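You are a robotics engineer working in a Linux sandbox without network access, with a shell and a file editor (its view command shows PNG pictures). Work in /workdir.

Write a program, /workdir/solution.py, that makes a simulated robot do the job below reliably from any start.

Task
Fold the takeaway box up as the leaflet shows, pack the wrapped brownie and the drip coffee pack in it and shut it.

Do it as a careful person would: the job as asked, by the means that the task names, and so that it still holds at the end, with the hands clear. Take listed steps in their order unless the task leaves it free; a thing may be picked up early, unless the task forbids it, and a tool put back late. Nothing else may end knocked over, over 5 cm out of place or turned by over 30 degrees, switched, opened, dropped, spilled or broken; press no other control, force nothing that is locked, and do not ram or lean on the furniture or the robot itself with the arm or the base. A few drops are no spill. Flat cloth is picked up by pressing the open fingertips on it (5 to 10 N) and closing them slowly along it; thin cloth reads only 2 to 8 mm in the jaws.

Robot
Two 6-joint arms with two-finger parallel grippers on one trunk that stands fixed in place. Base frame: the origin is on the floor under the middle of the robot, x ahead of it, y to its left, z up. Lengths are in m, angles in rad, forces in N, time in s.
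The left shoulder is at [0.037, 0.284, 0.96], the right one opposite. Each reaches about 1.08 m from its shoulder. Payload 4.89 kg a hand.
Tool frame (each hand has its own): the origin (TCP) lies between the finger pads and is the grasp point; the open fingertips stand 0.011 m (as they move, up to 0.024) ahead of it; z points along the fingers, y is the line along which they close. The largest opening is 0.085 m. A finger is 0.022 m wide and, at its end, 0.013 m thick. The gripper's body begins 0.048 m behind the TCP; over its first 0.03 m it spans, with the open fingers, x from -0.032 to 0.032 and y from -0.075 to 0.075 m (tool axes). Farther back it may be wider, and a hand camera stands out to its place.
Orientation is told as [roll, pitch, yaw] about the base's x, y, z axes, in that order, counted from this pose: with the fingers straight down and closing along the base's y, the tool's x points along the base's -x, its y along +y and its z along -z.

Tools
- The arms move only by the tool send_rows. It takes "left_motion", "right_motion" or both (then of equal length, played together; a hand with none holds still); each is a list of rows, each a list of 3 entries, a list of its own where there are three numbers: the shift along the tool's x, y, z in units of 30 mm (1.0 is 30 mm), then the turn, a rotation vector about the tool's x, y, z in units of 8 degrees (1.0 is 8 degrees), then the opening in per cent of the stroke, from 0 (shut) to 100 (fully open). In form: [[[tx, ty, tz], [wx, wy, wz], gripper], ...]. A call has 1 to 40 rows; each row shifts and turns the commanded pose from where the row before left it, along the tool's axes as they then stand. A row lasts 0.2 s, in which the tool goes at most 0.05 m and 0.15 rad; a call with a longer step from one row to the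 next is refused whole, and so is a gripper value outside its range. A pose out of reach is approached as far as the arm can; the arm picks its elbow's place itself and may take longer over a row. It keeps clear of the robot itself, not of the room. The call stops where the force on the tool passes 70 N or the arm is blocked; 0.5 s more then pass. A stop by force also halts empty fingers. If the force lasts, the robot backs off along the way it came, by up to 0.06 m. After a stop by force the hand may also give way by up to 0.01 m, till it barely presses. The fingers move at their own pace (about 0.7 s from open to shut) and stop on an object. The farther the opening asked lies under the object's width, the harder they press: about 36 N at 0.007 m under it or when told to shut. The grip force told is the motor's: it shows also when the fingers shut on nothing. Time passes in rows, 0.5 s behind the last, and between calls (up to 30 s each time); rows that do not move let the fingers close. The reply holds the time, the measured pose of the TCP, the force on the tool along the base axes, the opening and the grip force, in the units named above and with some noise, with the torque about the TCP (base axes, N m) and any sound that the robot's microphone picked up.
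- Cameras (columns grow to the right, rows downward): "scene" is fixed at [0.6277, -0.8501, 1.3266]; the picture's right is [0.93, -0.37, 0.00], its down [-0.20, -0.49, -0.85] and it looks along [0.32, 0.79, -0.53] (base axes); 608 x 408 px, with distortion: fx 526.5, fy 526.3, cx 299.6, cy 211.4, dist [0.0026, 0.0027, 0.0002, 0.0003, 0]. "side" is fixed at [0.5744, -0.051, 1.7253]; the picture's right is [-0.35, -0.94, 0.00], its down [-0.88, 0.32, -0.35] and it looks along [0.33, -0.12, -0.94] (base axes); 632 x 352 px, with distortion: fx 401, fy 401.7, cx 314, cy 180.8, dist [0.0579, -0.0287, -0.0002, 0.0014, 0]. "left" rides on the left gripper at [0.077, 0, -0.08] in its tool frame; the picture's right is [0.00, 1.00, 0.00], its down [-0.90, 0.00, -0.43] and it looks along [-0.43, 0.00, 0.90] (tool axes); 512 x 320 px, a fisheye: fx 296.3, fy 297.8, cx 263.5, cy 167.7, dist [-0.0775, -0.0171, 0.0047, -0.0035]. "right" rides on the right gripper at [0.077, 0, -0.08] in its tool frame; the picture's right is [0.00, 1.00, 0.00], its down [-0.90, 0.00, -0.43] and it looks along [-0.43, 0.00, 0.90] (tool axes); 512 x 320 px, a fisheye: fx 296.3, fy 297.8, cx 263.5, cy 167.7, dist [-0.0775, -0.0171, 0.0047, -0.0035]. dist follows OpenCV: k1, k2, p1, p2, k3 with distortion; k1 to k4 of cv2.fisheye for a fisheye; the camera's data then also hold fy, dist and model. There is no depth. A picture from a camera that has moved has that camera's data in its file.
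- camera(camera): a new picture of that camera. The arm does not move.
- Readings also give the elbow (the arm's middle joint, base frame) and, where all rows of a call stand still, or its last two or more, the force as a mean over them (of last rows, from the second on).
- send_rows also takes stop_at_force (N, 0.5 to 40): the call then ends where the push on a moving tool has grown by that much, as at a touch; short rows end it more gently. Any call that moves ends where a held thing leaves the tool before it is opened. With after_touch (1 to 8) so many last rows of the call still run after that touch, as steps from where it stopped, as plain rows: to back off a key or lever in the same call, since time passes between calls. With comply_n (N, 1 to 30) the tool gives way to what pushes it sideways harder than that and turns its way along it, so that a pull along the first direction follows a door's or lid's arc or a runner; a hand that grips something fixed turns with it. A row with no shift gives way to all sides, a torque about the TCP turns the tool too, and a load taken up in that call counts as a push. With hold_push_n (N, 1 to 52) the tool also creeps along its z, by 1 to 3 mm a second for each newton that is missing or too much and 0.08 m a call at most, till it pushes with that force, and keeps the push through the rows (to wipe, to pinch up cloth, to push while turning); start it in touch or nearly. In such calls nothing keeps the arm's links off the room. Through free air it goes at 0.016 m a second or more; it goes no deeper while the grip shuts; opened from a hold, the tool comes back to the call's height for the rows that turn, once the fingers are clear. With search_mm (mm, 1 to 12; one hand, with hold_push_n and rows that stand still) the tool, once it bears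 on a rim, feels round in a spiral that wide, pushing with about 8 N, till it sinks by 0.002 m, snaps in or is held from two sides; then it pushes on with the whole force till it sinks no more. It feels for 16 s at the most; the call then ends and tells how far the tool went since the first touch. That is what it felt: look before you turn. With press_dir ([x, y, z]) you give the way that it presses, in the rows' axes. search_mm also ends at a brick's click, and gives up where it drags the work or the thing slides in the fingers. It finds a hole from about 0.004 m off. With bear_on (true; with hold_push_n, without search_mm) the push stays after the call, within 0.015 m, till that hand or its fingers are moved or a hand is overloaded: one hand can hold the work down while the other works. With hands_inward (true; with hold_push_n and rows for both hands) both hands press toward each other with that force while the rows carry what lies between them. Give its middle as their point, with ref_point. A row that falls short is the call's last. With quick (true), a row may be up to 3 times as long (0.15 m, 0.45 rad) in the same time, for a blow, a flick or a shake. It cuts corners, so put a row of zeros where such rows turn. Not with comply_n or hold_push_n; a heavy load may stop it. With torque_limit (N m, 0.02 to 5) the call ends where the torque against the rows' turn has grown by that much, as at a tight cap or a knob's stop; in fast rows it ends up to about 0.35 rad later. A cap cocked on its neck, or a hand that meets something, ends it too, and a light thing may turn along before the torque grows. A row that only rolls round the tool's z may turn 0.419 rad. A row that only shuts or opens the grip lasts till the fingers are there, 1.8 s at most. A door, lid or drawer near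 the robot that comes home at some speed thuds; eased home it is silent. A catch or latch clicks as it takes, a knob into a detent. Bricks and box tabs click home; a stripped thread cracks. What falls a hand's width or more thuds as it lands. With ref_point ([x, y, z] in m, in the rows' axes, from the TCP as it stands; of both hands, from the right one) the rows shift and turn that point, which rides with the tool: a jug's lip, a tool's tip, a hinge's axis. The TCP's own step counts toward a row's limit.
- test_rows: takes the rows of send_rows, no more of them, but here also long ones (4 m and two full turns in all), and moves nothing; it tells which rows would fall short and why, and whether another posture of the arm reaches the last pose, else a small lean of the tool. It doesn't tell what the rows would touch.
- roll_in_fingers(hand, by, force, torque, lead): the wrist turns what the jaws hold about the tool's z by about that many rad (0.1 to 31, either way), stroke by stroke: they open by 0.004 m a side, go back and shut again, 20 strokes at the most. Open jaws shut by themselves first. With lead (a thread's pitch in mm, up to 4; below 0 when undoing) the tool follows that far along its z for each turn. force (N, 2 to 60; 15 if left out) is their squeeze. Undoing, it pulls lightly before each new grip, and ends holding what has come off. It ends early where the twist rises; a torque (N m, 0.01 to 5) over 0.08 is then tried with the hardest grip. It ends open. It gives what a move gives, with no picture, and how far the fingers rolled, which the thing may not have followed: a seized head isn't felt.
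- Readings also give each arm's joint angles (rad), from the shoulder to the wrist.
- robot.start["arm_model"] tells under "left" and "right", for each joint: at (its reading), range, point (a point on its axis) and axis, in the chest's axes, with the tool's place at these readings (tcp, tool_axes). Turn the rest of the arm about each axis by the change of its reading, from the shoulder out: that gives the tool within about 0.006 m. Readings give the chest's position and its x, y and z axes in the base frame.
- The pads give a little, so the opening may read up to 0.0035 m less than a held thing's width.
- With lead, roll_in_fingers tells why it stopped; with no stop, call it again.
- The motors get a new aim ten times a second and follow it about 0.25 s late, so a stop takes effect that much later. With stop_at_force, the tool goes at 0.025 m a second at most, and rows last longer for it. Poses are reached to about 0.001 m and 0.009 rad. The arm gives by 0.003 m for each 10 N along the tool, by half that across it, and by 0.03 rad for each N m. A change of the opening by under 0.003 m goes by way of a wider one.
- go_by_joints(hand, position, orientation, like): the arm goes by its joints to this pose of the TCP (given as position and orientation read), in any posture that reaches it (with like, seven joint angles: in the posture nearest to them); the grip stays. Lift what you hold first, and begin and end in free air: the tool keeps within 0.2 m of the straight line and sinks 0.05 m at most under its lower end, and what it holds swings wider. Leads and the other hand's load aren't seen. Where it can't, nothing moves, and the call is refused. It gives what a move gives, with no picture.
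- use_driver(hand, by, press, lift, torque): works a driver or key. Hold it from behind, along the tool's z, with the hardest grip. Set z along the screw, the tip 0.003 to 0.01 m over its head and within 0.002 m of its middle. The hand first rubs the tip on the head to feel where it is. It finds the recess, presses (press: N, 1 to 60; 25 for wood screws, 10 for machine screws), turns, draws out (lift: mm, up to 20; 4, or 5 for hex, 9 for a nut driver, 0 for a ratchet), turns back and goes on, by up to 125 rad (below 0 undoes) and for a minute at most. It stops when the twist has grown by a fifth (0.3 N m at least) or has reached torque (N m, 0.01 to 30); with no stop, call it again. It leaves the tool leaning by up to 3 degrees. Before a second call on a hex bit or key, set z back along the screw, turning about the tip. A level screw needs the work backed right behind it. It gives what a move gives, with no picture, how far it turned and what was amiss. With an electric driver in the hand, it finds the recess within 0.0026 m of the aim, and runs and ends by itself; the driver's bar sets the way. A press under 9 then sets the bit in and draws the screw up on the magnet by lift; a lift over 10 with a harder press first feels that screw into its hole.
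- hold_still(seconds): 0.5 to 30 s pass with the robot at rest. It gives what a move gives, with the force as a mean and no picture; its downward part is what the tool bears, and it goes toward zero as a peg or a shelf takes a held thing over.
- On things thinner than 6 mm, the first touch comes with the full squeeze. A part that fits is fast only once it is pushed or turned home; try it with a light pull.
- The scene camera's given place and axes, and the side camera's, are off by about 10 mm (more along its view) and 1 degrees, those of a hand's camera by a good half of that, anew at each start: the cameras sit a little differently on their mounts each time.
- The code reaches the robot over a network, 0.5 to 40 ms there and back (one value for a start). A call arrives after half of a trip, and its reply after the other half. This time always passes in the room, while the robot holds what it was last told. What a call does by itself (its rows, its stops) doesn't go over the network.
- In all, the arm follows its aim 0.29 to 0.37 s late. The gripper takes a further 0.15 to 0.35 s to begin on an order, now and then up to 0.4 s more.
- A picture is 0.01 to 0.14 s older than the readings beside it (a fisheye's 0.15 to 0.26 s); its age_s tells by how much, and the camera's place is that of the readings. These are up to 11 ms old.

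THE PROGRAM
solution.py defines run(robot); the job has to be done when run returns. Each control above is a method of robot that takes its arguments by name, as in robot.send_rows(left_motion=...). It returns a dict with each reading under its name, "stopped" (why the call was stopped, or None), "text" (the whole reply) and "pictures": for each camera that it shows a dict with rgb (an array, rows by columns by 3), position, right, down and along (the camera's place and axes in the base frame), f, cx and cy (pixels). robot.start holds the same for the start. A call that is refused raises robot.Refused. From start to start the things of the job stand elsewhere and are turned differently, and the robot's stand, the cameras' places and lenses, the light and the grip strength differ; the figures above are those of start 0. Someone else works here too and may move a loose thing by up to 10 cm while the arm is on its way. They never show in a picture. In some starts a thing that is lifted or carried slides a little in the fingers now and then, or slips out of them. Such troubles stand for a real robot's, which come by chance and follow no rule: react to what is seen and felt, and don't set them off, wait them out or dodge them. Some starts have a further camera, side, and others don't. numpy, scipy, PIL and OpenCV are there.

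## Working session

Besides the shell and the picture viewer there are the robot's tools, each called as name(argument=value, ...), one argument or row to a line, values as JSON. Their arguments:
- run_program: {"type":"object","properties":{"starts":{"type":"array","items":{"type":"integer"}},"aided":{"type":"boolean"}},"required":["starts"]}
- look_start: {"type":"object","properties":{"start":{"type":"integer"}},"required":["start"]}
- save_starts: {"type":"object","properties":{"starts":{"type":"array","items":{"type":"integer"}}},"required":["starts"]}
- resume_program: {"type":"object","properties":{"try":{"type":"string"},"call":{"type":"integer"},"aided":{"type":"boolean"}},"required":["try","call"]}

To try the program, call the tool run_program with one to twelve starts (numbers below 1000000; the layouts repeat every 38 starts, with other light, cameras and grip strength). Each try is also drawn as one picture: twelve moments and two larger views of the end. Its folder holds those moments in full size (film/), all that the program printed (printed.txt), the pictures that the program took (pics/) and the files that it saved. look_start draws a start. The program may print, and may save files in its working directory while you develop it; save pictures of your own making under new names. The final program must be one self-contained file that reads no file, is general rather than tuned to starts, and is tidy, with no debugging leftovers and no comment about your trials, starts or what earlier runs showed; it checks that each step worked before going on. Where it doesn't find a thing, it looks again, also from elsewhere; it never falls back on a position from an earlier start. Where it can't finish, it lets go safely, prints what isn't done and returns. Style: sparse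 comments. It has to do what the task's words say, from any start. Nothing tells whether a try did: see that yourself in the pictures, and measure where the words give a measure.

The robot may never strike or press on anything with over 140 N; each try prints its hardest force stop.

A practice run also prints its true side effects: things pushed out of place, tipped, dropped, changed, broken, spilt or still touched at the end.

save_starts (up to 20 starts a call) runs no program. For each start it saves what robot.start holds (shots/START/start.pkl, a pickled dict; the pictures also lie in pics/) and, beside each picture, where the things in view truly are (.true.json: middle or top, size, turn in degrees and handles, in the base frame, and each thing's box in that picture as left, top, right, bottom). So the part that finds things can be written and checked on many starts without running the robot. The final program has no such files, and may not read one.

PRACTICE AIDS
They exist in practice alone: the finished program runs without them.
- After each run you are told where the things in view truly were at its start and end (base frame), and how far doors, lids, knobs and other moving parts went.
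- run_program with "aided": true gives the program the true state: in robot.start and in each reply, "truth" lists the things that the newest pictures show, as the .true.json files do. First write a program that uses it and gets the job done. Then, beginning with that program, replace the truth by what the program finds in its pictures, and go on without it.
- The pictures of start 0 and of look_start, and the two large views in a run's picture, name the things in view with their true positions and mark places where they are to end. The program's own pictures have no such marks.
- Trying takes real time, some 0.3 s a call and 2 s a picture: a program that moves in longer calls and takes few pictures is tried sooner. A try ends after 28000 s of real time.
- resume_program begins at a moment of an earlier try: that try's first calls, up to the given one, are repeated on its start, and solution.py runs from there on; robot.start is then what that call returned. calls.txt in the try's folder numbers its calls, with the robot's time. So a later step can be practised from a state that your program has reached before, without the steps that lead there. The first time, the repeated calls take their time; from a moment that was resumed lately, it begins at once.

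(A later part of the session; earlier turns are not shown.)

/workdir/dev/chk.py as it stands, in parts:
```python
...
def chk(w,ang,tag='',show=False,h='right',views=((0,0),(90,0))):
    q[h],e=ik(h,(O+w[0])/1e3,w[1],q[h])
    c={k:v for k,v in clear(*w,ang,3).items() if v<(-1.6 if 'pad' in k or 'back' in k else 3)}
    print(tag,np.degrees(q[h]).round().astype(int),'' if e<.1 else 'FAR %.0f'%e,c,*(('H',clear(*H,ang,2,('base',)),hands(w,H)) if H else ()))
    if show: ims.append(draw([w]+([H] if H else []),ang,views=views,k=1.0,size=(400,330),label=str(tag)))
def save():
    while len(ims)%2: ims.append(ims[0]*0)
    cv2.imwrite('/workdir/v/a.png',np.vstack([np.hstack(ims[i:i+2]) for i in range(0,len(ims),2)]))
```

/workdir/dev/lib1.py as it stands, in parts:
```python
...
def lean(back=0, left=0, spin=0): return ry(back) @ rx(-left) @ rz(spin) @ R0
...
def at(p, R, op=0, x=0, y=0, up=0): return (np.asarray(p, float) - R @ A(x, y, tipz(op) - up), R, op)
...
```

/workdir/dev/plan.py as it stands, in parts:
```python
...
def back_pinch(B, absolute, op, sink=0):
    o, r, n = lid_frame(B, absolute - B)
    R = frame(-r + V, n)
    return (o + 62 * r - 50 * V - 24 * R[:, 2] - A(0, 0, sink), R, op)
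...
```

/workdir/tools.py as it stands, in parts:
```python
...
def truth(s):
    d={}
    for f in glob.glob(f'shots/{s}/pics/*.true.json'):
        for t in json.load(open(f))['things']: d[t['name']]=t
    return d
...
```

```bash
cd /workdir; ls dev; cat dev/lib1.py
```

```text
chk.py
e1.py
e10.py
e11.py
e12.py
e13.py
e14.py
e15.py
e16.py
e17.py
e18.py
e19.py
e2.py
e20.py
e21.py
e22.py
e23.py
e24.py
e3.py
e4.py
e5.py
e6.py
e7.py
e8.py
e9.py
lib0.py
lib1.py
model.py
plan.py
import numpy as np, cv2
from scipy.spatial.transform import Rotation as Rot
np.set_printoptions(precision=1, suppress=True, linewidth=200)
R0 = np.diag([-1.0, 1.0, -1.0])
L, Rt = 'left', 'right'
def rx(d): return Rot.from_euler('x', d, degrees=True).as_matrix()
def ry(d): return Rot.from_euler('y', d, degrees=True).as_matrix()
def rz(d): return Rot.from_euler('z', d, degrees=True).as_matrix()
def A(*v): return np.array(v, float)
def unit(v): v = np.asarray(v, float); return v / np.linalg.norm(v)
def sin(d): return np.sin(np.radians(d))
def cos(d): return np.cos(np.radians(d))
def frame(z, y):
    z = unit(z); y = np.asarray(y, float); y = unit(y - z * (y @ z))
    return np.column_stack([np.cross(y, z), y, z])
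def lean(back=0, left=0, spin=0): return ry(back) @ rx(-left) @ rz(spin) @ R0
def tipz(op): return np.interp(op, [0, 20.6, 42.9, 64, 85], [23.9, 24.0, 22.0, 17.9, 10.9])
def at(p, R, op=0, x=0, y=0, up=0): return (np.asarray(p, float) - R @ A(x, y, tipz(op) - up), R, op)
def lowest(R, op):
    h, t = op / 2, tipz(op)
    P = A(*[(a * x, b * y, z) for a in (1, -1) for b in (1, -1) for x, y, z in ((11, h + 6.35, t), (9, h + 13, t - 4))])
    return (P @ R[2]).min()
def blend(a, b, t):
    return (a[0] + (b[0] - a[0]) * t, a[1] @ Rot.from_rotvec(t * Rot.from_matrix(a[1].T @ b[1]).as_rotvec()).as_matrix(), a[2] + (b[2] - a[2]) * t)
def shift(w, du=0, dv=0, dz=0): return (w[0] + A(du, dv, dz), w[1], w[2])
def other(rep): return [l for l in rep['text'].split('\n') if not l.startswith(('left_', 'right_', 'chest', 'clock', 'left joints', 'right joints'))]
SHORT = {'front wall': 'F', 'back wall': 'B', 'lid': 'lid', 'tuck flap': 'flap'}
for _s, _n in (('left', 'L'), ('right', 'R')):
    SHORT.update({f'{_s} front ear': 'eF' + _n, f'{_s} back ear': 'eB' + _n, f'{_s} outer wall': 'o' + _n, f'{_s} wall top': 't' + _n, f'{_s} inner wall': 'i' + _n, f'{_s} lid wing': 'w' + _n})

class Bot:
    """Poses are (TCP in mm, rotation, opening in mm) in the box's frame."""
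    def __init__(s, robot):
        s.carrying = False; s.r = robot; s.last = robot.start; s.truth = {}; s.note(s.last)
        s.O = A(750, -40, 748); s.Q = np.eye(3)
        s.cmd = {h: s.world(h) for h in (L, Rt)}
        s.op = {h: s.last[h + '_opening'] * 1000 for h in (L, Rt)}
        for h in s.op:
            if s.op[h] < 4 or s.last[h + '_grasp_force'] > 10: s.op[h] = 0
    def note(s, rep):
        if 'left_position' in rep: s.last = rep
        s.fresh = set()
        for t in (rep.get('truth') or []):
            n = t['name'].replace('takeaway box ', ''); n = SHORT.get(n, n); s.truth[n] = t; s.fresh.add(n)
    def locate(s):
        t = s.truth['takeaway box']; s.O = A(t['centre'][0] * 1e3, t['centre'][1] * 1e3, s.O[2]); s.Q = rz(t['yaw'] + 90)
    def world(s, h): return np.array(s.last[h + '_position']) * 1e3, Rot.from_euler('xyz', s.last[h + '_orientation']).as_matrix() @ R0
    def pose(s, h):
        p, R = s.world(h); return s.Q.T @ (p - s.O), s.Q.T @ R, s.op[h]
    def aim(s, h):
        p, R = s.cmd[h]; return s.Q.T @ (p - s.O), s.Q.T @ R, s.op[h]
    def force(s, h): return s.Q.T @ np.array(s.last[h + '_wrist_force'])
    def move(s, left=None, right=None, step=35, turn=0.13, wait=0, **kw):
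        paths = {h: p for h, p in ((L, left), (Rt, right)) if p is not None}
        n = max(len(p) for p in paths.values())
        rows = {h: [] for h in paths}; poses = {h: [] for h in paths}
        cur = dict(s.cmd); index = []
        for i in range(n + wait):
            goal = {}; k = 1
            for h, p in paths.items():
                P, R, op = p[min(i, len(p) - 1)]
                P, R = s.O + s.Q @ P, s.Q @ R
                rv = Rot.from_matrix(cur[h][1].T @ R).as_rotvec()
                goal[h] = (P, R, rv, op)
                k = max(k, int(np.ceil(np.linalg.norm(P - cur[h][0]) / step - 1e-6)), int(np.ceil(np.linalg.norm(rv) / turn - 1e-6)))
            index += [i] * k
            for h, (P, R, rv, op) in goal.items():
                p0, Rc = cur[h]; d = (P - p0) / k
                for j in range(k):
                    rows[h].append([(Rc.T @ d / 30).tolist(), (rv / k / np.radians(8)).tolist(), float(np.clip(op / 0.85, 0, 100))])
                    Rc = Rc @ Rot.from_rotvec(rv / k).as_matrix()
                    poses[h].append((p0 + d * (j + 1), Rc))
                cur[h] = (P, R)
        m = len(next(iter(rows.values())))
        for a in range(0, m, 40):
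            rep = s.r.send_rows(**{h + '_motion': rows[h][a:a + 40] for h in rows}, **kw)
            s.note(rep); b = min(a + 40, m) - 1
            short = [l for l in other(rep) if 'short by' in l]
            if short: print('SHORT', short[0][:200])
            for h in rows:
                s.cmd[h] = poses[h][b]; s.op[h] = rows[h][b][2] * 0.85
                if rep['stopped'] or short or 'hold_push_n' in kw or 'comply_n' in kw: s.cmd[h] = s.world(h)
            for l in other(rep):
                if 'sound' in l.lower() or 'click' in l.lower(): print('   >', l[:150])
            if rep['stopped'] and 'held thing' in rep['stopped'] and not s.carrying:
                import re
                row = a + int(re.search(r'row (\d+)', rep['stopped']).group(1)) - 1
                print('   (false loss)', rep['stopped'][:34])
                return s.move(**{h: p[min(index[row], len(p) - 1):] for h, p in paths.items()}, step=step, turn=turn, wait=wait, **kw)
            if rep['stopped']:
                ('stop_at_force' in kw or print('STOPPED', rep['stopped'])); break
        return rep
    def go(s, h, *path, **kw): return s.move(**{h: list(path)}, **kw)
    def settle(s, *hands):
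        aims = {h: [s.aim(h)] for h in hands}
        s.move(**aims, wait=1)
        for h in hands: s.cmd[h] = s.world(h)
        s.move(**aims)
    def touch(s, h, d, force=3, step=3):
        rep = s.go(h, shift(s.aim(h), *d), step=step, stop_at_force=force)
        return bool(rep['stopped'])
    def press(s, h, want=30):
        s.touch(h, (0, 0, -16))
        z = s.pose(h)[0][2] + lowest(*s.pose(h)[1:])
        for i in range(3):
            miss = want - s.force(h)[2]
            if abs(miss) < 0.2 * want: break
            s.go(h, shift(s.aim(h), dz=-miss / 3.6), step=4, wait=1)
        return z
    def bear(s, h, want=30):
        s.touch(h, (0, 0, -16))
        z = s.pose(h)[0][2] + lowest(*s.pose(h)[1:])
        w = s.aim(h)
        s.go(h, w, wait=7, hold_push_n=want, bear_on=True, press_dir=(w[1].T @ A(0, 0, -1)).tolist())
        return z
    def cam(s, name):
        rep = s.r.camera(camera=name); s.note(rep)
        return rep['pictures'][name]
    def ang(s, *names):
        return ' '.join(f"{n}={t['now']:.1f}" for n, t in s.truth.items() if 'now' in t and n in s.fresh and (n in names or not names and abs(t['now']) >= .5))
    def brief(s, tag, h=Rt, *names):
        t = s.truth.get('takeaway box', {})
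        c = s.Q.T @ (A(*t['centre']) * 1e3 - s.O)
        print(tag, f"e{np.round(s.pose(h)[0]-s.aim(h)[0],1)} F{s.force(h)} H{s.force(L if h == Rt else Rt).round().astype(int)} |", s.ang(*names), '|', c.round().astype(int), '%.0f' % (t['yaw'] + 90), t['tilt'])
```

```bash
cd /workdir; cat dev/plan.py; cat dev/chk.py
```

```text
def lid_frame(B, lid):
    o = A(44 + 58 * cos(B), 0, 1.5 + 58 * sin(B)); a = B + lid
    return o, A(cos(a), 0, sin(a)), A(-sin(a), 0, cos(a))
V = A(0, 1, 0)
def back_push(B, lid, press=0, side=20, up=0, v=-94):
    o, r, n = lid_frame(B, lid)
    R = rz(-18) @ lean(0, -side, 0)
    return at(o + (77 + (v + 78) * 0.327 - press) * r + v * V - 1.5 * n, R, 0, x=11, y=0 if up else -6.35, up=up)
def back_pinch(B, absolute, op, sink=0):
    o, r, n = lid_frame(B, absolute - B)
    R = frame(-r + V, n)
    return (o + 62 * r - 50 * V - 24 * R[:, 2] - A(0, 0, sink), R, op)
HOLD_BACK = at((-24, -20, 12), lean(-30, 0, 0), 85, x=11)
U = A(1, 0, 0); Z = A(0, 0, 1)
TIPS = A(*[(a * x, b * y, z) for a in (1, -1) for b in (1, -1) for x, y, z in ((11, 6.35, 0), (9, 13, -4))])
def rest_on(p, n, R):
    """Shut fingertip over the point p of a face with outer normal n."""
    return at(p - n * (TIPS @ R.T @ n).min(), R)
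def front_edge(a, press=0, tilt=0, up=0, v=-50):
    r, n = A(-cos(a), 0, sin(a)), A(-sin(a), 0, -cos(a))
    return at(A(-44, v, 1.5) + (58.3 - press) * r + 1.5 * n, lean(-tilt), x=-11, up=up)
def front_face(a, v=-50):
    r, n = A(-cos(a), 0, sin(a)), A(-sin(a), 0, -cos(a))
    R = lean(-np.interp(a, (40, 60, 100, 150), (45, 45, 35, 20)), -np.interp(a, (60, 120), (0, 18)))
    return rest_on(A(-44, v, 1.5) + np.interp(a, (40, 90, 150), (50, 42, 44)) * r + 1.5 * n, n, R)
HOLD_FRONT = at((36, 44, 12), lean(4), 85, x=-11)
def ear_push(k, s, W, E, gap=0):
    """k: +1 back wall, -1 front wall; s: +1 left, -1 right."""
    h, n = A(k * cos(W), 0, sin(W)), A(-k * sin(W), 0, cos(W))
    d, m = cos(E) * s * V + sin(E) * n, sin(E) * s * V - cos(E) * n
    return rest_on(A(44 * k, 85 * s, 1.5) + 18 * h + 30 * d + (1.5 + gap) * m, m, lean(k * (90 - W) * 0.5 * max(0, 1 - E / 75), 44 * s))
def hold_far(s): return at((0, -70 * s, 12), lean(0), 85)
def side_frame(s, o, t, i):
    d = lambda a: A(0, s * cos(a), sin(a))
    return A(0, 88 * s, 1.5) + 58.3 * d(o) + 6.7 * d(o + t), d(o + t + i), d(o + t + i - 90)
def side_edge(s, a, press=0):
    p, r, n = side_frame(s, 0, 0, a)
    return at(p + (59 - press) * r + 1.5 * n, lean(), y=-6.35 * s)
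FINGER = A(*[(a * x, y, z) for a in (1, -1) for x, y, z in ((11, 0, 0), (11, 6.35, 0), (9, 13, -4))]) - A(0, 3, 0)
def side_face(s, o, t, i, r, tilt, op):
    p, d, n = side_frame(s, o, t, i); R = lean(0, s * tilt)
    p = p + r * d + 1.5 * n
    return at(p - n * (FINGER * A(1, -s, 1) @ R.T @ n).min(), R, op, y=-s * (op / 2 + 3))
def side_grip(s, op, outer, z, tilt):
    return at((0, s * outer, z), lean(0, s * tilt), op, y=s * op / 2)
def side_edge_x(s, a, press=0, u=0, end=59):
    p, r, n = side_frame(s, 0, 0, a)
    return at(p + u * U + (end - press) * r + 1.5 * n, lean(0, 0, -90 * s), x=-11)
def cage(s, o, r, op, tilt):
    p = A(0, 88 * s, 1.5) + r * A(0, s * cos(o), sin(o)) + 1.5 * A(0, s * sin(o), -cos(o))
    return at(p, lean(0, s * tilt), op, y=s * op / 2)
def ear_push(k, s, W, E, gap=0):
    """k: +1 back wall, -1 front wall; s: +1 left, -1 right."""
    h, n = A(k * cos(W), 0, sin(W)), A(-k * sin(W), 0, cos(W))
    d, m = cos(E) * s * V + sin(E) * n, sin(E) * s * V - cos(E) * n
    R = lean(-k * np.interp(E, (60, 130), (0, 12)), s * np.interp(E, (0, 60, 130), (52, 40, 15)))
    return rest_on(A(44 * k, 85 * s, 1.5) + 26 * h + 28 * d + (1.5 + gap) * m, m, R)
def ear_push(k, s, W, E, gap=0):
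    """k: +1 back wall, -1 front wall; s: +1 left, -1 right."""
    h, n = A(k * cos(W), 0, sin(W)), A(-k * sin(W), 0, cos(W))
    d, m = cos(E) * s * V + sin(E) * n, sin(E) * s * V - cos(E) * n
    R = lean(-k * np.interp(E, (60, 130), (0, 12)), s * np.interp(E, (-20, 20, 60, 130), (60, 50, 42, 24)))
    return rest_on(A(44 * k, 85 * s, 1.5) + np.interp(E, (-20, 60), (30, 24)) * h + np.interp(E, (-20, 20), (33, 28)) * d + (1.5 + gap) * m, m, R)
HOLD_FRONT = at((36, 70, 12), lean(0), 85, x=-11)
import sys; sys.path[:0]=['/workdir','/workdir/dev']
from model import *
exec(open('/workdir/dev/lib1.py').read()); exec(open('/workdir/dev/plan.py').read())
O=A(700,-40,748); q={'left':None,'right':None}; ims=[]; H=None
def chk(w,ang,tag='',show=False,h='right',views=((0,0),(90,0))):
    q[h],e=ik(h,(O+w[0])/1e3,w[1],q[h])
    c={k:v for k,v in clear(*w,ang,3).items() if v<(-1.6 if 'pad' in k or 'back' in k else 3)}
    print(tag,np.degrees(q[h]).round().astype(int),'' if e<.1 else 'FAR %.0f'%e,c,*(('H',clear(*H,ang,2,('base',)),hands(w,H)) if H else ()))
    if show: ims.append(draw([w]+([H] if H else []),ang,views=views,k=1.0,size=(400,330),label=str(tag)))
def save():
    while len(ims)%2: ims.append(ims[0]*0)
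    cv2.imwrite('/workdir/v/a.png',np.vstack([np.hstack(ims[i:i+2]) for i in range(0,len(ims),2)]))
```

```bash
cd /workdir; for n in 13 14 15 16 19 20 23 21; do echo "#### e$n"; cat dev/e$n.py; done
```

```text
#### e13
def run(robot):
    b = Bot(robot); b.locate()
    hold = shift(HOLD_BACK, dv=20)
    b.move(left=[shift(hold, dz=100), hold]); b.settle(L)
    b.bear(L, 20); w = b.aim(L)
    b.go(L, shift(w, du=-50), step=6, hold_push_n=20, press_dir=(w[1].T @ A(0, 0, -1)).tolist()); b.brief('drag', L)
    b.locate(); w = b.aim(L)
    b.go(L, w, wait=7, hold_push_n=40, bear_on=True, press_dir=(w[1].T @ A(0, 0, -1)).tolist()); print(b.pose(L)[0] - hold[0])
    sc = shift(back_push(0, 0, -9), dz=12)
    b.go(Rt, shift(sc, dz=100), sc); b.settle(Rt)
    b.touch(Rt, (0, 0, -16)); z = b.aim(Rt)[0][2]; print('z', z - back_push(0, 0)[0][2])
    w = back_push(0, 0, 4); dz = z - w[0][2]
    b.go(Rt, shift(w, dz=dz), step=3); b.brief('press')
    for seg in ((2, 4, 7, 10, 15), (20, 25, 30), (35, 40, 45), (50, 55, 60, 65)):
        b.go(Rt, *[shift(back_push(a, a, 4 * max(0, 1 - a / 25)), dz=dz * max(0, 1 - a / 25)) for a in seg], step=8); b.brief(f'{seg[-1]}')
    b.go(Rt, *[back_push(a, a) for a in (55, 45, 35)], shift(back_push(30, 30), 15, -25, 15)); b.brief('off')
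    b.cam('scene'); b.brief('off')
#### e14
def run(robot):
    b = Bot(robot); b.locate()
    sc = shift(back_push(0, 0, -9, v=-97), dz=8)
    b.go(Rt, sc); b.settle(Rt)
    b.touch(Rt, (0, 0, -16)); dz = b.aim(Rt)[0][2] - back_push(0, 0)[0][2]; print(dz)
    P = lambda a: shift(back_push(0, a, 6, v=-97), dz=dz)
    b.go(Rt, P(0), step=3); b.brief('press')
    for seg in ((2, 5, 10, 15, 20), (25, 30), (35, 40), (45, 50)):
        b.go(Rt, *[P(a) for a in seg], step=8); b.brief(f'{seg[-1]}')
    Q = lambda B, l, p=0: back_push(B, l, p, 35, 12, -95)
    b.go(Rt, P(40), P(30), shift(P(25), du=14), Q(0, 20, -12)); b.cam('scene'); b.brief('off')
    b.go(Rt, Q(0, 20, 4), step=4); b.brief('bite')
    for seg in (((3, 28), (10, 35), (20, 42)), ((30, 48), (40, 53)), ((50, 58), (65, 65))):
        b.go(Rt, *[Q(B, l, 3) for B, l in seg], step=8); b.cam('scene'); b.brief(f'{seg[-1]}')
    b.go(Rt, Q(50, 55), Q(35, 40), shift(Q(30, 30), 15, -40, 15)); b.cam('scene'); b.brief('off')
#### e15
def run(robot):
    b = Bot(robot); b.locate()
    w = back_pinch(22, 62, 85); out = shift(w, *(-70 * w[1][:, 2]))
    b.go(Rt, shift(b.aim(Rt), dv=-30, dz=30), out); b.settle(Rt)
    b.go(Rt, w, step=15); b.brief('around')
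    b.go(Rt, back_pinch(22, 62, 0), wait=4); b.brief('shut'); print(b.last['right_opening'], b.last['right_grasp_force'])
    for seg in (((40, 70), (60, 80), (90, 88)), ((105, 85), (120, 80)), ((130, 77), (138, 75)), ((143, 73), (148, 72))):
        b.go(Rt, *[back_pinch(B, a, 0, 1) for B, a in seg], step=10); b.cam('scene'); b.brief(f'{seg[-1]}'); print('   ', b.last['right_opening'], b.last['right_torque'])
    b.go(Rt, *[back_pinch(B, a, 0, 1) for B, a in ((135, 70), (120, 66), (100, 60))], step=10); b.brief('back')
    w = back_pinch(100, 60, 60)
    b.go(Rt, w, wait=3); b.go(Rt, shift(w, *(-80 * w[1][:, 2]))); b.cam('scene'); b.brief('off')
#### e16
def run(robot):
    b = Bot(robot); b.locate()
    b.go(L, shift(b.aim(L), dz=25), step=10)
    sc = shift(front_edge(0, -9), dz=8)
    b.move(left=[shift(HOLD_FRONT, dz=20), HOLD_FRONT], right=[shift(b.aim(Rt), du=-120, dz=30), shift(sc, dz=60, dv=-40), sc]); b.settle(L, Rt)
    b.bear(L, 40); b.locate()
    t = b.touch(Rt, (0, 0, -14)); dz = b.aim(Rt)[0][2] - front_edge(0)[0][2]; print(t, dz)
    P = lambda a: shift(front_edge(a, 5), dz=dz)
    b.go(Rt, P(0), step=3); b.brief('press')
    b.go(Rt, *[P(a) for a in (3, 8, 15, 25, 33, 40)], step=8); b.brief('40')
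    b.go(Rt, P(30), shift(P(20), du=-12), front_edge(15, -10, 20, 7)); b.brief('off')
    b.go(Rt, front_edge(15, 3, 20, 7), front_edge(22, 3, 28, 7), front_edge(30, 2, 36, 7), front_edge(38, 2, 45, 7), step=5); b.brief('bite')
    for seg in ((45, 60, 75, 90), (105, 120, 135), (143, 150)):
        b.go(Rt, *[front_face(a) for a in seg], step=10); b.brief(f'{seg[-1]}')
    b.go(Rt, *[front_face(a) for a in (135, 120, 100, 80, 65)], step=15); b.brief('off')
    w = ear_push(-1, -1, 80, 0, 10)
    b.go(L, shift(b.aim(L), dz=20), step=10)
    b.move(left=[shift(hold_far(-1), dz=10), hold_far(-1)], right=[shift(b.aim(Rt), -20, -30, 10), shift(w, du=-10)]); b.settle(L, Rt)
    b.bear(L, 35); b.locate(); b.cam('side')
    for k, n, e in ((-1, 'F', 'eFR'), (1, 'B', 'eBR')):
        W = b.truth[n]['now']
        w = ear_push(k, -1, W, -8, 9)
        b.go(Rt, shift(w, dv=-50, dz=30), w)
        for seg in ((0, 15, 30, 45, 60), (75, 90, 105, 120), (135, 150), (160,)):
            b.go(Rt, *[ear_push(k, -1, W + 6 * cos(E) - 5 * (E > 100), E) for E in seg], step=10); b.brief(f'{e} {seg[-1]}', Rt, n, e)
        b.go(Rt, *[ear_push(k, -1, W, E) for E in (135, 110, 90, 70)], shift(ear_push(k, -1, W, 70), dv=-55, dz=30)); b.brief('off')
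#### e19
def run(robot):
    b = Bot(robot); b.locate(); s = -1; N = ('oR', 'tR', 'iR', 'F', 'B', 'eFR', 'eBR')
    sc = shift(side_edge_x(s, 0, -9), dz=10)
    b.go(Rt, shift(b.aim(Rt), -20, -20, 10), shift(sc, -40, -20, 60), sc); b.settle(Rt)
    t = b.touch(Rt, (0, 0, -16)); dz = b.aim(Rt)[0][2] - side_edge_x(s, 0)[0][2]; print(t, dz)
    P = lambda a, p=5: shift(side_edge_x(s, a, p), dz=dz + 1)
    for p in (-3, 0, 3, 6, 8):
        b.go(Rt, P(0, p), step=3); b.brief(f'press {p}', Rt, *N[:3]); print('    ', b.pose(Rt)[0] - side_edge_x(s, 0)[0])
    for seg in ((3, 8, 15), (25, 33), (40, 48), (56,)):
        b.go(Rt, *[P(a, 8) for a in seg], step=8); b.brief(str(seg[-1]), Rt, *N[:3])
    b.go(Rt, P(45), P(35), shift(P(28), dv=14 * s)); b.brief('off', Rt, *N[:3])
#### e20
def run(robot):
    b = Bot(robot); b.locate(); s = -1; N = ('oR', 'tR', 'iR', 'F', 'B', 'eFR', 'eBR')
    w = side_face(s, 0, 0, 22, 52, 35, 0)
    b.go(Rt, shift(b.aim(Rt), dv=25 * s), shift(w, dv=25 * s, dz=2)); b.cam('scene'); b.brief('off', Rt, *N[:3]); print(w[0][2] + lowest(*w[1:]))
    b.go(Rt, w, side_face(s, 5, 3, 32, 50, 38, 0), side_face(s, 20, 10, 35, 44, 42, 0), step=8); b.brief('65', Rt, *N[:3])
    b.go(Rt, side_face(s, 32, 16, 37, 41, 42, 0), side_face(s, 45, 22, 38, 38, 40, 0), step=10); b.brief('105', Rt, *N[:3])
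    b.go(Rt, side_face(s, 50, 25, 39, 38, 40, 48), step=5, wait=2); b.brief('open', Rt, *N[:3])
    for k in ((70, 35, 42, 36, 35), (90, 45, 50, 36, 30), (90, 60, 65, 40, 20)):
        b.go(Rt, side_face(s, *k, 48), step=8); b.brief(str(k[:3]), Rt, *N)
    b.cam('scene')
    for op, z, l in ((32, 24, 10), (20, 23, 4), (0, 23, 0)):
        w = side_grip(s, max(op, 9.7), 90.5 if op else 89.5, z, l)
        b.go(Rt, (w[0], w[1], op), step=5, wait=3); b.brief(f'op {op}', Rt, *N); print('   ', b.last['right_opening'], b.last['right_grasp_force'])
    b.go(Rt, shift(b.aim(Rt), dz=-3), step=2, wait=2); b.brief('down', Rt, *N)
    w = b.aim(Rt); b.go(Rt, (w[0], w[1], 40), wait=3); b.brief('open', Rt, *N)
    b.go(Rt, shift(b.aim(Rt), dz=70)); b.cam('right'); b.brief('off', Rt, *N)
#### e23
def run(robot):
    b = Bot(robot); b.locate(); s = -1; N = ('oR', 'tR', 'iR', 'F', 'B', 'eFR')
    b.go(L, shift(b.aim(L), dz=8)); b.go(L, shift(hold_far(s), dv=8)); b.bear(L, 35); b.locate()
    w = cage(s, 22, 48, 80, 45)
    b.go(Rt, shift(b.aim(Rt), dv=40 * s, dz=20), shift(w, dv=35 * s, dz=35), w)
    for seg in (((35, 46, 80, 45), (50, 42, 80, 45), (70, 36, 80, 42), (90, 32, 80, 42)), ((90, 32, 56, 40),), ((90, 30, 42, 22),), ((90, 27, 30, 8),), ((90, 25, 18, 3),)):
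        b.go(Rt, *[cage(s, *k) for k in seg], step=8, wait=1); b.brief(str(seg[-1]), Rt, *N)
    w = cage(s, 90, 24, 9.7, 0)
    b.go(Rt, (w[0], w[1], 0), step=5, wait=4); b.brief('shut', Rt, *N); print('   ', b.last['right_opening'], b.last['right_grasp_force'])
    b.go(Rt, shift(b.aim(Rt), dz=-4), step=2, wait=1); b.brief('down', Rt, *N)
    w = b.pose(Rt); b.go(Rt, (w[0], w[1], 30), wait=3); b.brief('open', Rt, *N)
    b.go(Rt, shift(b.aim(Rt), dz=70)); b.cam('right'); b.brief('off', Rt, *N)
#### e21
def run(robot):
    b = Bot(robot); b.locate(); s = -1; N = ('oR', 'tR', 'iR', 'F', 'B')
    for i in range(9):
        rep = b.go(Rt, shift(b.aim(Rt), dz=-4), step=2, wait=1); b.brief('down', Rt, *N); print('   ', b.last['right_opening'], b.last['right_grasp_force'], b.pose(Rt)[0])
        if b.force(Rt)[2] > 58 or b.pose(Rt)[0][2] < 34: break
    w = b.pose(Rt); b.go(Rt, w, step=5); b.go(Rt, (w[0], w[1], 30), wait=3); b.brief('open', Rt, *N)
    b.go(Rt, shift(b.aim(Rt), dz=70)); robot.hold_still(seconds=10); b.cam('right'); b.brief('off', Rt, *N)
```

```bash
cd /workdir; cat dev/model.py; cat tools.py
```

```text
"""Offline geometry (mm, box frame): panels, gripper boxes, IK, clearance, drawing."""
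import pickle, numpy as np, cv2
from scipy.spatial.transform import Rotation as Rot
from scipy.optimize import least_squares
exec(open('/workdir/dev/lib0.py').read().split('class Bot')[0])
def mir(P,su=1,sv=1): return [(su*a,sv*b) for a,b in P]
PAN={}
def panel(n,par,piv,ax,poly): PAN[n]=(par,A(piv[0],piv[1],1.5),A(*ax),np.array(poly,float))
panel('base',None,(0,0),(1,0,0),[(-44,-88),(44,-88),(44,88),(-44,88)])
panel('F','base',(-44,0),(0,1,0),[(-44,-86.5),(-102.3,-86.5),(-102.3,86.5),(-44,86.5)])
panel('B','base',(44,0),(0,-1,0),[(44,-86.5),(102,-86.5),(102,86.5),(44,86.5)])
panel('lid','B',(102,0),(0,-1,0),[(102,-78),(186.5,-78),(186.5,78),(102,78)])
panel('flap','lid',(186.5,0),(0,-1,0),[(186.5,-73),(222,-73),(233,-66),(238,-53),(238,53),(233,66),(222,73),(186.5,73)])
for s,n in ((1,'L'),(-1,'R')):
    ear=[(46.5,85),(100.5,85),(100,101),(84,125.5),(46.5,125.5)]
    panel('eF'+n,'F',(0,85*s),(s,0,0),mir(ear,-1,s)); panel('eB'+n,'B',(0,85*s),(s,0,0),mir(ear,1,s))
    panel('o'+n,'base',(0,88*s),(s,0,0),mir([(-45.5,88),(45.5,88),(45.5,146.3),(-45.5,146.3)],1,s))
    panel('t'+n,'o'+n,(0,146.3*s),(s,0,0),mir([(-42,146.3),(42,146.3),(42,153),(-42,153)],1,s))
    panel('i'+n,'t'+n,(0,153*s),(s,0,0),mir([(-41.5,153),(41.5,153),(38.5,209.5),(-38.5,209.5)],1,s))
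    panel('w'+n,'lid',(0,77*s),(s,0,0),mir([(104,77),(179,77),(163,127),(150,125),(128,113),(111,95)],1,s))
def poses(ang):
    T={}
    for n,(par,piv,ax,poly) in PAN.items():
        R=Rot.from_rotvec(ax*np.radians(ang.get(n,0))).as_matrix(); t=piv-R@piv
        if par: Rp,tp=T[par]; R,t=Rp@R,Rp@t+tp
        T[n]=(R,t)
    return T
_S={}
def samples(n,st=3):
    if n not in _S:
        p=PAN[n][3]; o=[]
        for a,b in zip(p,np.roll(p,-1,0)):
            k=int(np.linalg.norm(b-a)/2)+1; o+=list(a+(b-a)*np.arange(k)[:,None]/k)
        lo,hi=p.min(0),p.max(0)
        o+=[(x,y) for x in np.arange(lo[0],hi[0],st) for y in np.arange(lo[1],hi[1],st) if cv2.pointPolygonTest(p.astype(np.float32),(float(x),float(y)),False)>0]
        o=np.array(o); _S[n]=np.c_[o,np.full(len(o),1.5)]
    return _S[n]
def tipz(op): return np.interp(op,[0,20.6,42.9,64,85],[23.9,24.0,22.0,17.9,10.9])
def hand_boxes(op):
    h=op/2; t=tipz(op); B={}
    for s,n in ((1,'+'),(-1,'-')):
        def bx(k,x,y0,y1,z0,z1): B[k+n]=(A(-x,min(s*y0,s*y1),z0),A(x,max(s*y0,s*y1),z1))
        bx('pad',11,h,h+6.35,t-37.5,t); bx('back',9,h+6.35,h+13,t-37.5,t-4)
        bx('fol',13.5,h+6,h+34,t-62,t-30); bx('kn',19,10,h+20,-80,t-40); bx('cpl',9,30,63+op/7,-90,-42)
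    B['palm']=(A(-32,-42,-100),A(32,42,-48)); B['body']=(A(-40,-40,-200),A(40,40,-100)); B['wrist']=(A(-50,-50,-290),A(50,50,-190))
    B['cam']=(A(30,-22,-125),A(96,22,-78)); B['side']=(A(-58,-25,-125),A(-30,25,-80))
    return B
def boxdist(P,lo,hi):
    d=np.maximum(lo-P,P-hi); return np.linalg.norm(np.maximum(d,0),axis=1)+np.minimum(d.max(1),0)
def hand_pts(op,st=8):
    o=[]
    for lo,hi in hand_boxes(op).values():
        g=np.stack(np.meshgrid(*[np.linspace(a,b,int((b-a)/st)+2) for a,b in zip(lo,hi)],indexing='ij'),-1).reshape(-1,3)
        o.append(g[((g==lo)|(g==hi)).any(1)])
    return np.vstack(o)
def clear(tcp,R,op,ang,lim=4,skip=()):
    out={}; T=poses(ang); B=hand_boxes(op)
    for n,(Rp,tp) in T.items():
        if n in skip: continue
        P=(samples(n)@Rp.T+tp-tcp)@R
        for k,(lo,hi) in B.items():
            d=boxdist(P,lo,hi).min()-1.5
            if d<lim: out[n+':'+k]=round(float(d),1)
    for k,(lo,hi) in B.items():
        z=tcp[2]+np.minimum(R[2]*lo,R[2]*hi).sum()
        if z<lim and k[:3]!='pad': out['board:'+k]=round(float(z),1)
    return out
def hands(a,b):
    P=(hand_pts(a[2])@a[1].T+a[0]-b[0])@b[1]
    return min((round(float(boxdist(P,lo,hi).min()),1),k) for k,(lo,hi) in hand_boxes(b[2]).items())
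ARM=pickle.load(open('/workdir/shots/2/start.pkl','rb'))['arm_model']
J=[0,1,3,4,5,6]
def fk(h,q):
    m=ARM[h]; R=np.eye(3); t=np.zeros(3); pts=[]
    for j,a in zip(J,q):
        p=A(*m['point'][j]); pts.append(R@p+t+A(0,0,.96))
        Rj=Rot.from_rotvec(unit(m['axis'][j])*(a-m['at'][j])).as_matrix()
        t=R@(p-Rj@p)+t; R=R@Rj
    return R@A(*m['tcp'])+t+A(0,0,.96),R@np.array(m['tool_axes']).T,np.array(pts)
def ik(h,p,R,q0=None):
    m=ARM[h]; rg=np.array(m['range'])[J]
    q0=np.array(m['at'])[J] if q0 is None else q0
    def f(q):
        a,b,_=fk(h,q); return np.r_[a-p,0.2*Rot.from_matrix(b@R.T).as_rotvec()]
    r=least_squares(f,q0,bounds=(rg[:,0],rg[:,1]),max_nfev=60)
    return r.x,np.linalg.norm(r.fun)*1000
def draw(items,ang,views=((0,0),(90,0),(0,90)),k=1.1,size=(520,420),label=''):
    """items: [(tcp,R,op)], views: (azimuth, elevation); azimuth 0 looks along +u"""
    out=[]
    for az,el in views:
        V=rz(az)@ry(el); fw,lf,upv=V.T
        pr=lambda P:np.c_[size[0]/2-k*(P@lf),size[1]*(0.88 if el<60 else 0.5)-k*(P@upv)]
        im=np.full((size[1],size[0],3),255,np.uint8); F=[]
        for n,(Rp,tp) in poses(ang).items():
            p=PAN[n][3]; P=np.c_[p,np.full(len(p),1.5)]@Rp.T+tp; F.append((P,(150,90,0)))
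        for (tcp,R,op),c in zip(items,((200,0,0),(0,0,200),(0,140,0))):
            for lo,hi in hand_boxes(op).values():
                F.append((np.array([[x,y,z] for x in (lo[0],hi[0]) for y in (lo[1],hi[1]) for z in (lo[2],hi[2])])@R.T+tcp,c))
        for P,c in F:
            hll=cv2.convexHull((pr(P)*16).astype(np.int32)); o=im.copy(); cv2.fillConvexPoly(o,hll,c,cv2.LINE_AA,4); im=cv2.addWeighted(im,.88,o,.12,0); cv2.polylines(im,[hll],True,c,1,cv2.LINE_AA,4)
        cv2.putText(im,label,(4,14),0,.5,(0,0,0),1); out.append(im)
    return np.hstack(out)
import json, pickle, glob, os
import numpy as np, cv2
from PIL import Image
def truth(s):
    d={}
    for f in glob.glob(f'shots/{s}/pics/*.true.json'):
        for t in json.load(open(f))['things']: d[t['name']]=t
    return d
def up(path,out,k=2,crop=None):
    im=Image.open(path)
    if crop: im=im.crop(crop)
    im.resize((int(im.width*k),int(im.height*k)),Image.LANCZOS).save(out)
def sheet(paths,out,cols=3,k=1.0):
    ims=[Image.open(p).convert('RGB') if isinstance(p,str) else Image.fromarray(p) for p in paths]
    w=max(i.width for i in ims); h=max(i.height for i in ims)
    w=int(w*k);h=int(h*k)
    S=Image.new('RGB',(w*cols,h*((len(ims)+cols-1)//cols)))
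    for n,i in enumerate(ims):
        S.paste(i.resize((int(i.width*k),int(i.height*k)),Image.LANCZOS),(n%cols*w,n//cols*h))
    S.save(out)
def loadpic(path):
    c=json.load(open(path.replace('.png','.json')))
    for k in ('position','right','down','along','dist'): c[k]=np.array(c[k],float)
    c['rgb']=np.array(Image.open(path).convert('RGB'))
    return c
def project(c,P):
    P=np.asarray(P,float); d=P-c['position']
    x,y,z=d@c['right'],d@c['down'],d@c['along']
    k=c['dist']
    if c['model']=='fisheye':
        r=np.hypot(x,y)+1e-12; t=np.arctan2(r,z); t2=t*t
        s=t*(1+t2*(k[0]+t2*(k[1]+t2*(k[2]+t2*k[3]))))/r
        s=np.where(t<1.15,s,1e3)
        a,b=x*s,y*s
    else:
        a,b=x/z,y/z; r2=a*a+b*b; s=1+r2*(k[0]+r2*(k[1]+r2*k[4]))
        a,b=a*s+2*k[2]*a*b+k[3]*(r2+2*a*a), b*s+k[2]*(r2+2*b*b)+2*k[3]*a*b
    return np.stack([c['f']*a+c['cx'],c['fy']*b+c['cy']],-1)
def ortho(c,o,ex,ey,xr,yr,res):
    xs=np.arange(xr[0],xr[1],res); ys=np.arange(yr[0],yr[1],res)
    P=np.asarray(o)+xs[None,:,None]*np.asarray(ex)+ys[:,None,None]*np.asarray(ey)
    uv=project(c,P).astype(np.float32)
    return cv2.remap(c['rgb'],uv[...,0],uv[...,1],cv2.INTER_CUBIC)
def grid(im,xr,yr,res,st=0.01):
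    im=im.copy()
    o=im.copy()
    for x in np.arange(np.ceil(xr[0]/st)*st,xr[1],st):
        i=int(round((x-xr[0])/res)); cv2.line(o,(i,0),(i,im.shape[0]),(0,0,255),1)
    for y in np.arange(np.ceil(yr[0]/st)*st,yr[1],st):
        i=int(round((y-yr[0])/res)); cv2.line(o,(0,i),(im.shape[1],i),(0,0,255),1)
    im=cv2.addWeighted(im,0.75,o,0.25,0)
    for x in np.arange(np.ceil(xr[0]/st/2)*st*2,xr[1],2*st):
        cv2.putText(im,'%d'%round(x*1000),(int((x-xr[0])/res)-10,12),0,0.4,(255,255,255),1)
    for y in np.arange(np.ceil(yr[0]/st/2)*st*2,yr[1],2*st):
        cv2.putText(im,'%d'%round(y*1000),(0,int((y-yr[0])/res)+4),0,0.4,(255,255,255),1)
    return im
```

View /workdir/start0/pics/000_scene.png

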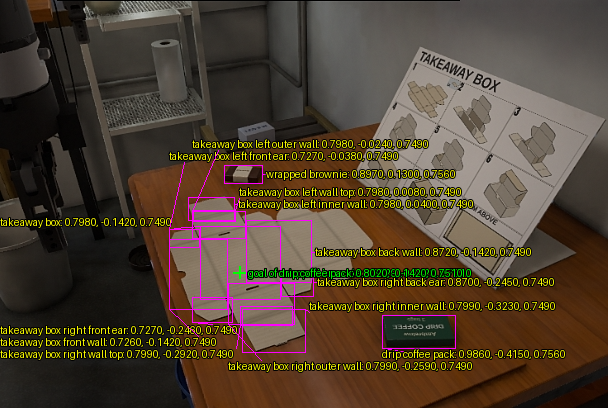

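```bash
cd /workdir; ls v | head -80; ls runs; python -c "
from tools import *
import json
t=truth(2)
for k,v in t.items(): print(k, {a:b for a,b in v.items() if a not in ('name','box')})
" | cut -c1-330
```

```text
a.png
b.png
003_start2
004_start2
005_start2
006_start2
007_start2
008_start2
009_start2
010_start2
011_start2
012_start6
013_start6
014_start2
015_start2
016_start2
017_start2
018_start2
019_start2
020_start2
021_start2
022_start2
023_start2
024_start2
025_start2
026_start2
027_start2
028_start2
029_start2
030_start2
031_start2
032_start2
033_start2
034_start2
035_start2
036_start2
takeaway box {'centre': [0.75, -0.04, 0.749], 'size': [0.176, 0.088, 0.003], 'yaw': -90.0, 'tilt': 0, 'foot_top_z': [0.748, 0.751]}
wrapped brownie {'centre': [0.855, 0.251, 0.756], 'size': [0.075, 0.046, 0.017], 'yaw': 109.0, 'tilt': 0, 'foot_top_z': [0.748, 0.765]}
takeaway box inside {'top': [0.754, -0.04, 0.751], 'size': [0.132, 0.061], 'yaw': -90.0}
drip coffee pack {'centre': [0.904, -0.25, 0.756], 'size': [0.095, 0.048, 0.016], 'yaw': -167.0, 'tilt': 0, 'foot_top_z': [0.748, 0.764]}
takeaway box left inner wall {'centre': [0.75, 0.141, 0.749], 'handles': [[0.75, 0.162, 0.749]], 'moves': 'turns', 'axis': [1.0, 0.0, 0.0], 'pivot': [0.75, 0.113, 0.749], 'now': -0.0, 'shut_open': [90.0, 0.0]}
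takeaway box left wall top {'centre': [0.75, 0.11, 0.749], 'moves': 'turns', 'axis': [1.0, 0.0, 0.0], 'pivot': [0.75, 0.106, 0.749], 'now': -0.0, 'shut_open': [90.0, 0.0]}
takeaway box left front ear {'centre': [0.679, 0.064, 0.749], 'handles': [[0.682, 0.077, 0.749]], 'moves': 'turns', 'axis': [1.0, 0.0, 0.0], 'pivot': [0.676, 0.045, 0.749], 'now': -0.0, 'shut_open': [90.0, 0.0]}
takeaway box right inner wall {'centre': [0.75, -0.221, 0.749], 'handles': [[0.75, -0.242, 0.749]], 'moves': 'turns', 'axis': [-1.0, 0.0, 0.0], 'pivot': [0.75, -0.193, 0.749], 'now': -0.0, 'shut_open': [90.0, 0.0]}
takeaway box left outer wall {'centre': [0.75, 0.078, 0.749], 'moves': 'turns', 'axis': [1.0, 0.0, 0.0], 'pivot': [0.75, 0.048, 0.749], 'now': 0.0, 'shut_open': [90.0, 0.0]}
takeaway box right front ear {'centre': [0.679, -0.144, 0.749], 'handles': [[0.682, -0.157, 0.749]], 'moves': 'turns', 'axis': [-1.0, 0.0, 0.0], 'pivot': [0.676, -0.125, 0.749], 'now': -0.0, 'shut_open': [90.0, 0.0]}
takeaway box right wall top {'centre': [0.75, -0.19, 0.749], 'moves': 'turns', 'axis': [-1.0, 0.0, 0.0], 'pivot': [0.75, -0.186, 0.749], 'now': -0.0, 'shut_open': [90.0, 0.0]}
takeaway box right outer wall {'centre': [0.75, -0.158, 0.749], 'moves': 'turns', 'axis': [-1.0, 0.0, 0.0], 'pivot': [0.75, -0.128, 0.749], 'now': 0.0, 'shut_open': [90.0, 0.0]}
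takeaway box left back ear {'centre': [0.821, 0.064, 0.749], 'handles': [[0.818, 0.077, 0.749]], 'moves': 'turns', 'axis': [1.0, 0.0, 0.0], 'pivot': [0.824, 0.045, 0.749], 'now': 0.0, 'shut_open': [90.0, 0.0]}
takeaway box right back ear {'centre': [0.821, -0.144, 0.749], 'handles': [[0.818, -0.157, 0.749]], 'moves': 'turns', 'axis': [-1.0, 0.0, 0.0], 'pivot': [0.824, -0.125, 0.749], 'now': 0.0, 'shut_open': [90.0, 0.0]}
takeaway box front wall {'centre': [0.677, -0.04, 0.749], 'moves': 'turns', 'axis': [0.0, 1.0, 0.0], 'pivot': [0.706, -0.04, 0.749], 'now': 0.0, 'shut_open': [90.0, 0.0]}
takeaway box left lid wing {'centre': [0.894, 0.058, 0.749], 'handles': [[0.902, 0.078, 0.749]], 'moves': 'turns', 'axis': [1.0, 0.0, 0.0], 'pivot': [0.893, 0.037, 0.749], 'now': 0.0, 'shut_open': [90.0, 0.0]}
```

```bash
cd /workdir; cat > /tmp/c1.py <<'E'
exec(open('/workdir/dev/chk.py').read())
H=at((-33,-20,12), lean(-30,0,0), 85, x=11)
for B,a in ((22,62),(60,80),(90,88),(120,80),(138,75),(148,72),(156,70),(162,68),(166,68)):
    chk(back_pinch(B,a,3,1),{'B':B,'lid':a-B},(B,a),B in(90,162))
save()
E
python /tmp/c1.py
```

```text
(22, 62) [  1  66  38  77  45 -89]  {} H {} (124.2, 'side')
(60, 80) [  1  48  71 109  45 -89]  {} H {} (77.1, 'side')
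(90, 88) [  1  40  85 124  45 -89]  {} H {} (43.2, 'side')
(120, 80) [  1  41  84 115  45 -89]  {} H {} (29.6, 'side')
(138, 75) [  1  42  82 110  45 -89]  {} H {} (22.2, 'side')
(148, 72) [  1  44  80 107  45 -89]  {} H {} (19.5, 'side')
(156, 70) [  1  45  79 105  45 -89]  {} H {} (18.7, 'side')
(162, 68) [  1  46  78 103  45 -89]  {} H {} (20.6, 'side')
(166, 68) [  1  46  78 103  45 -89]  {} H {} (21.5, 'palm')
```

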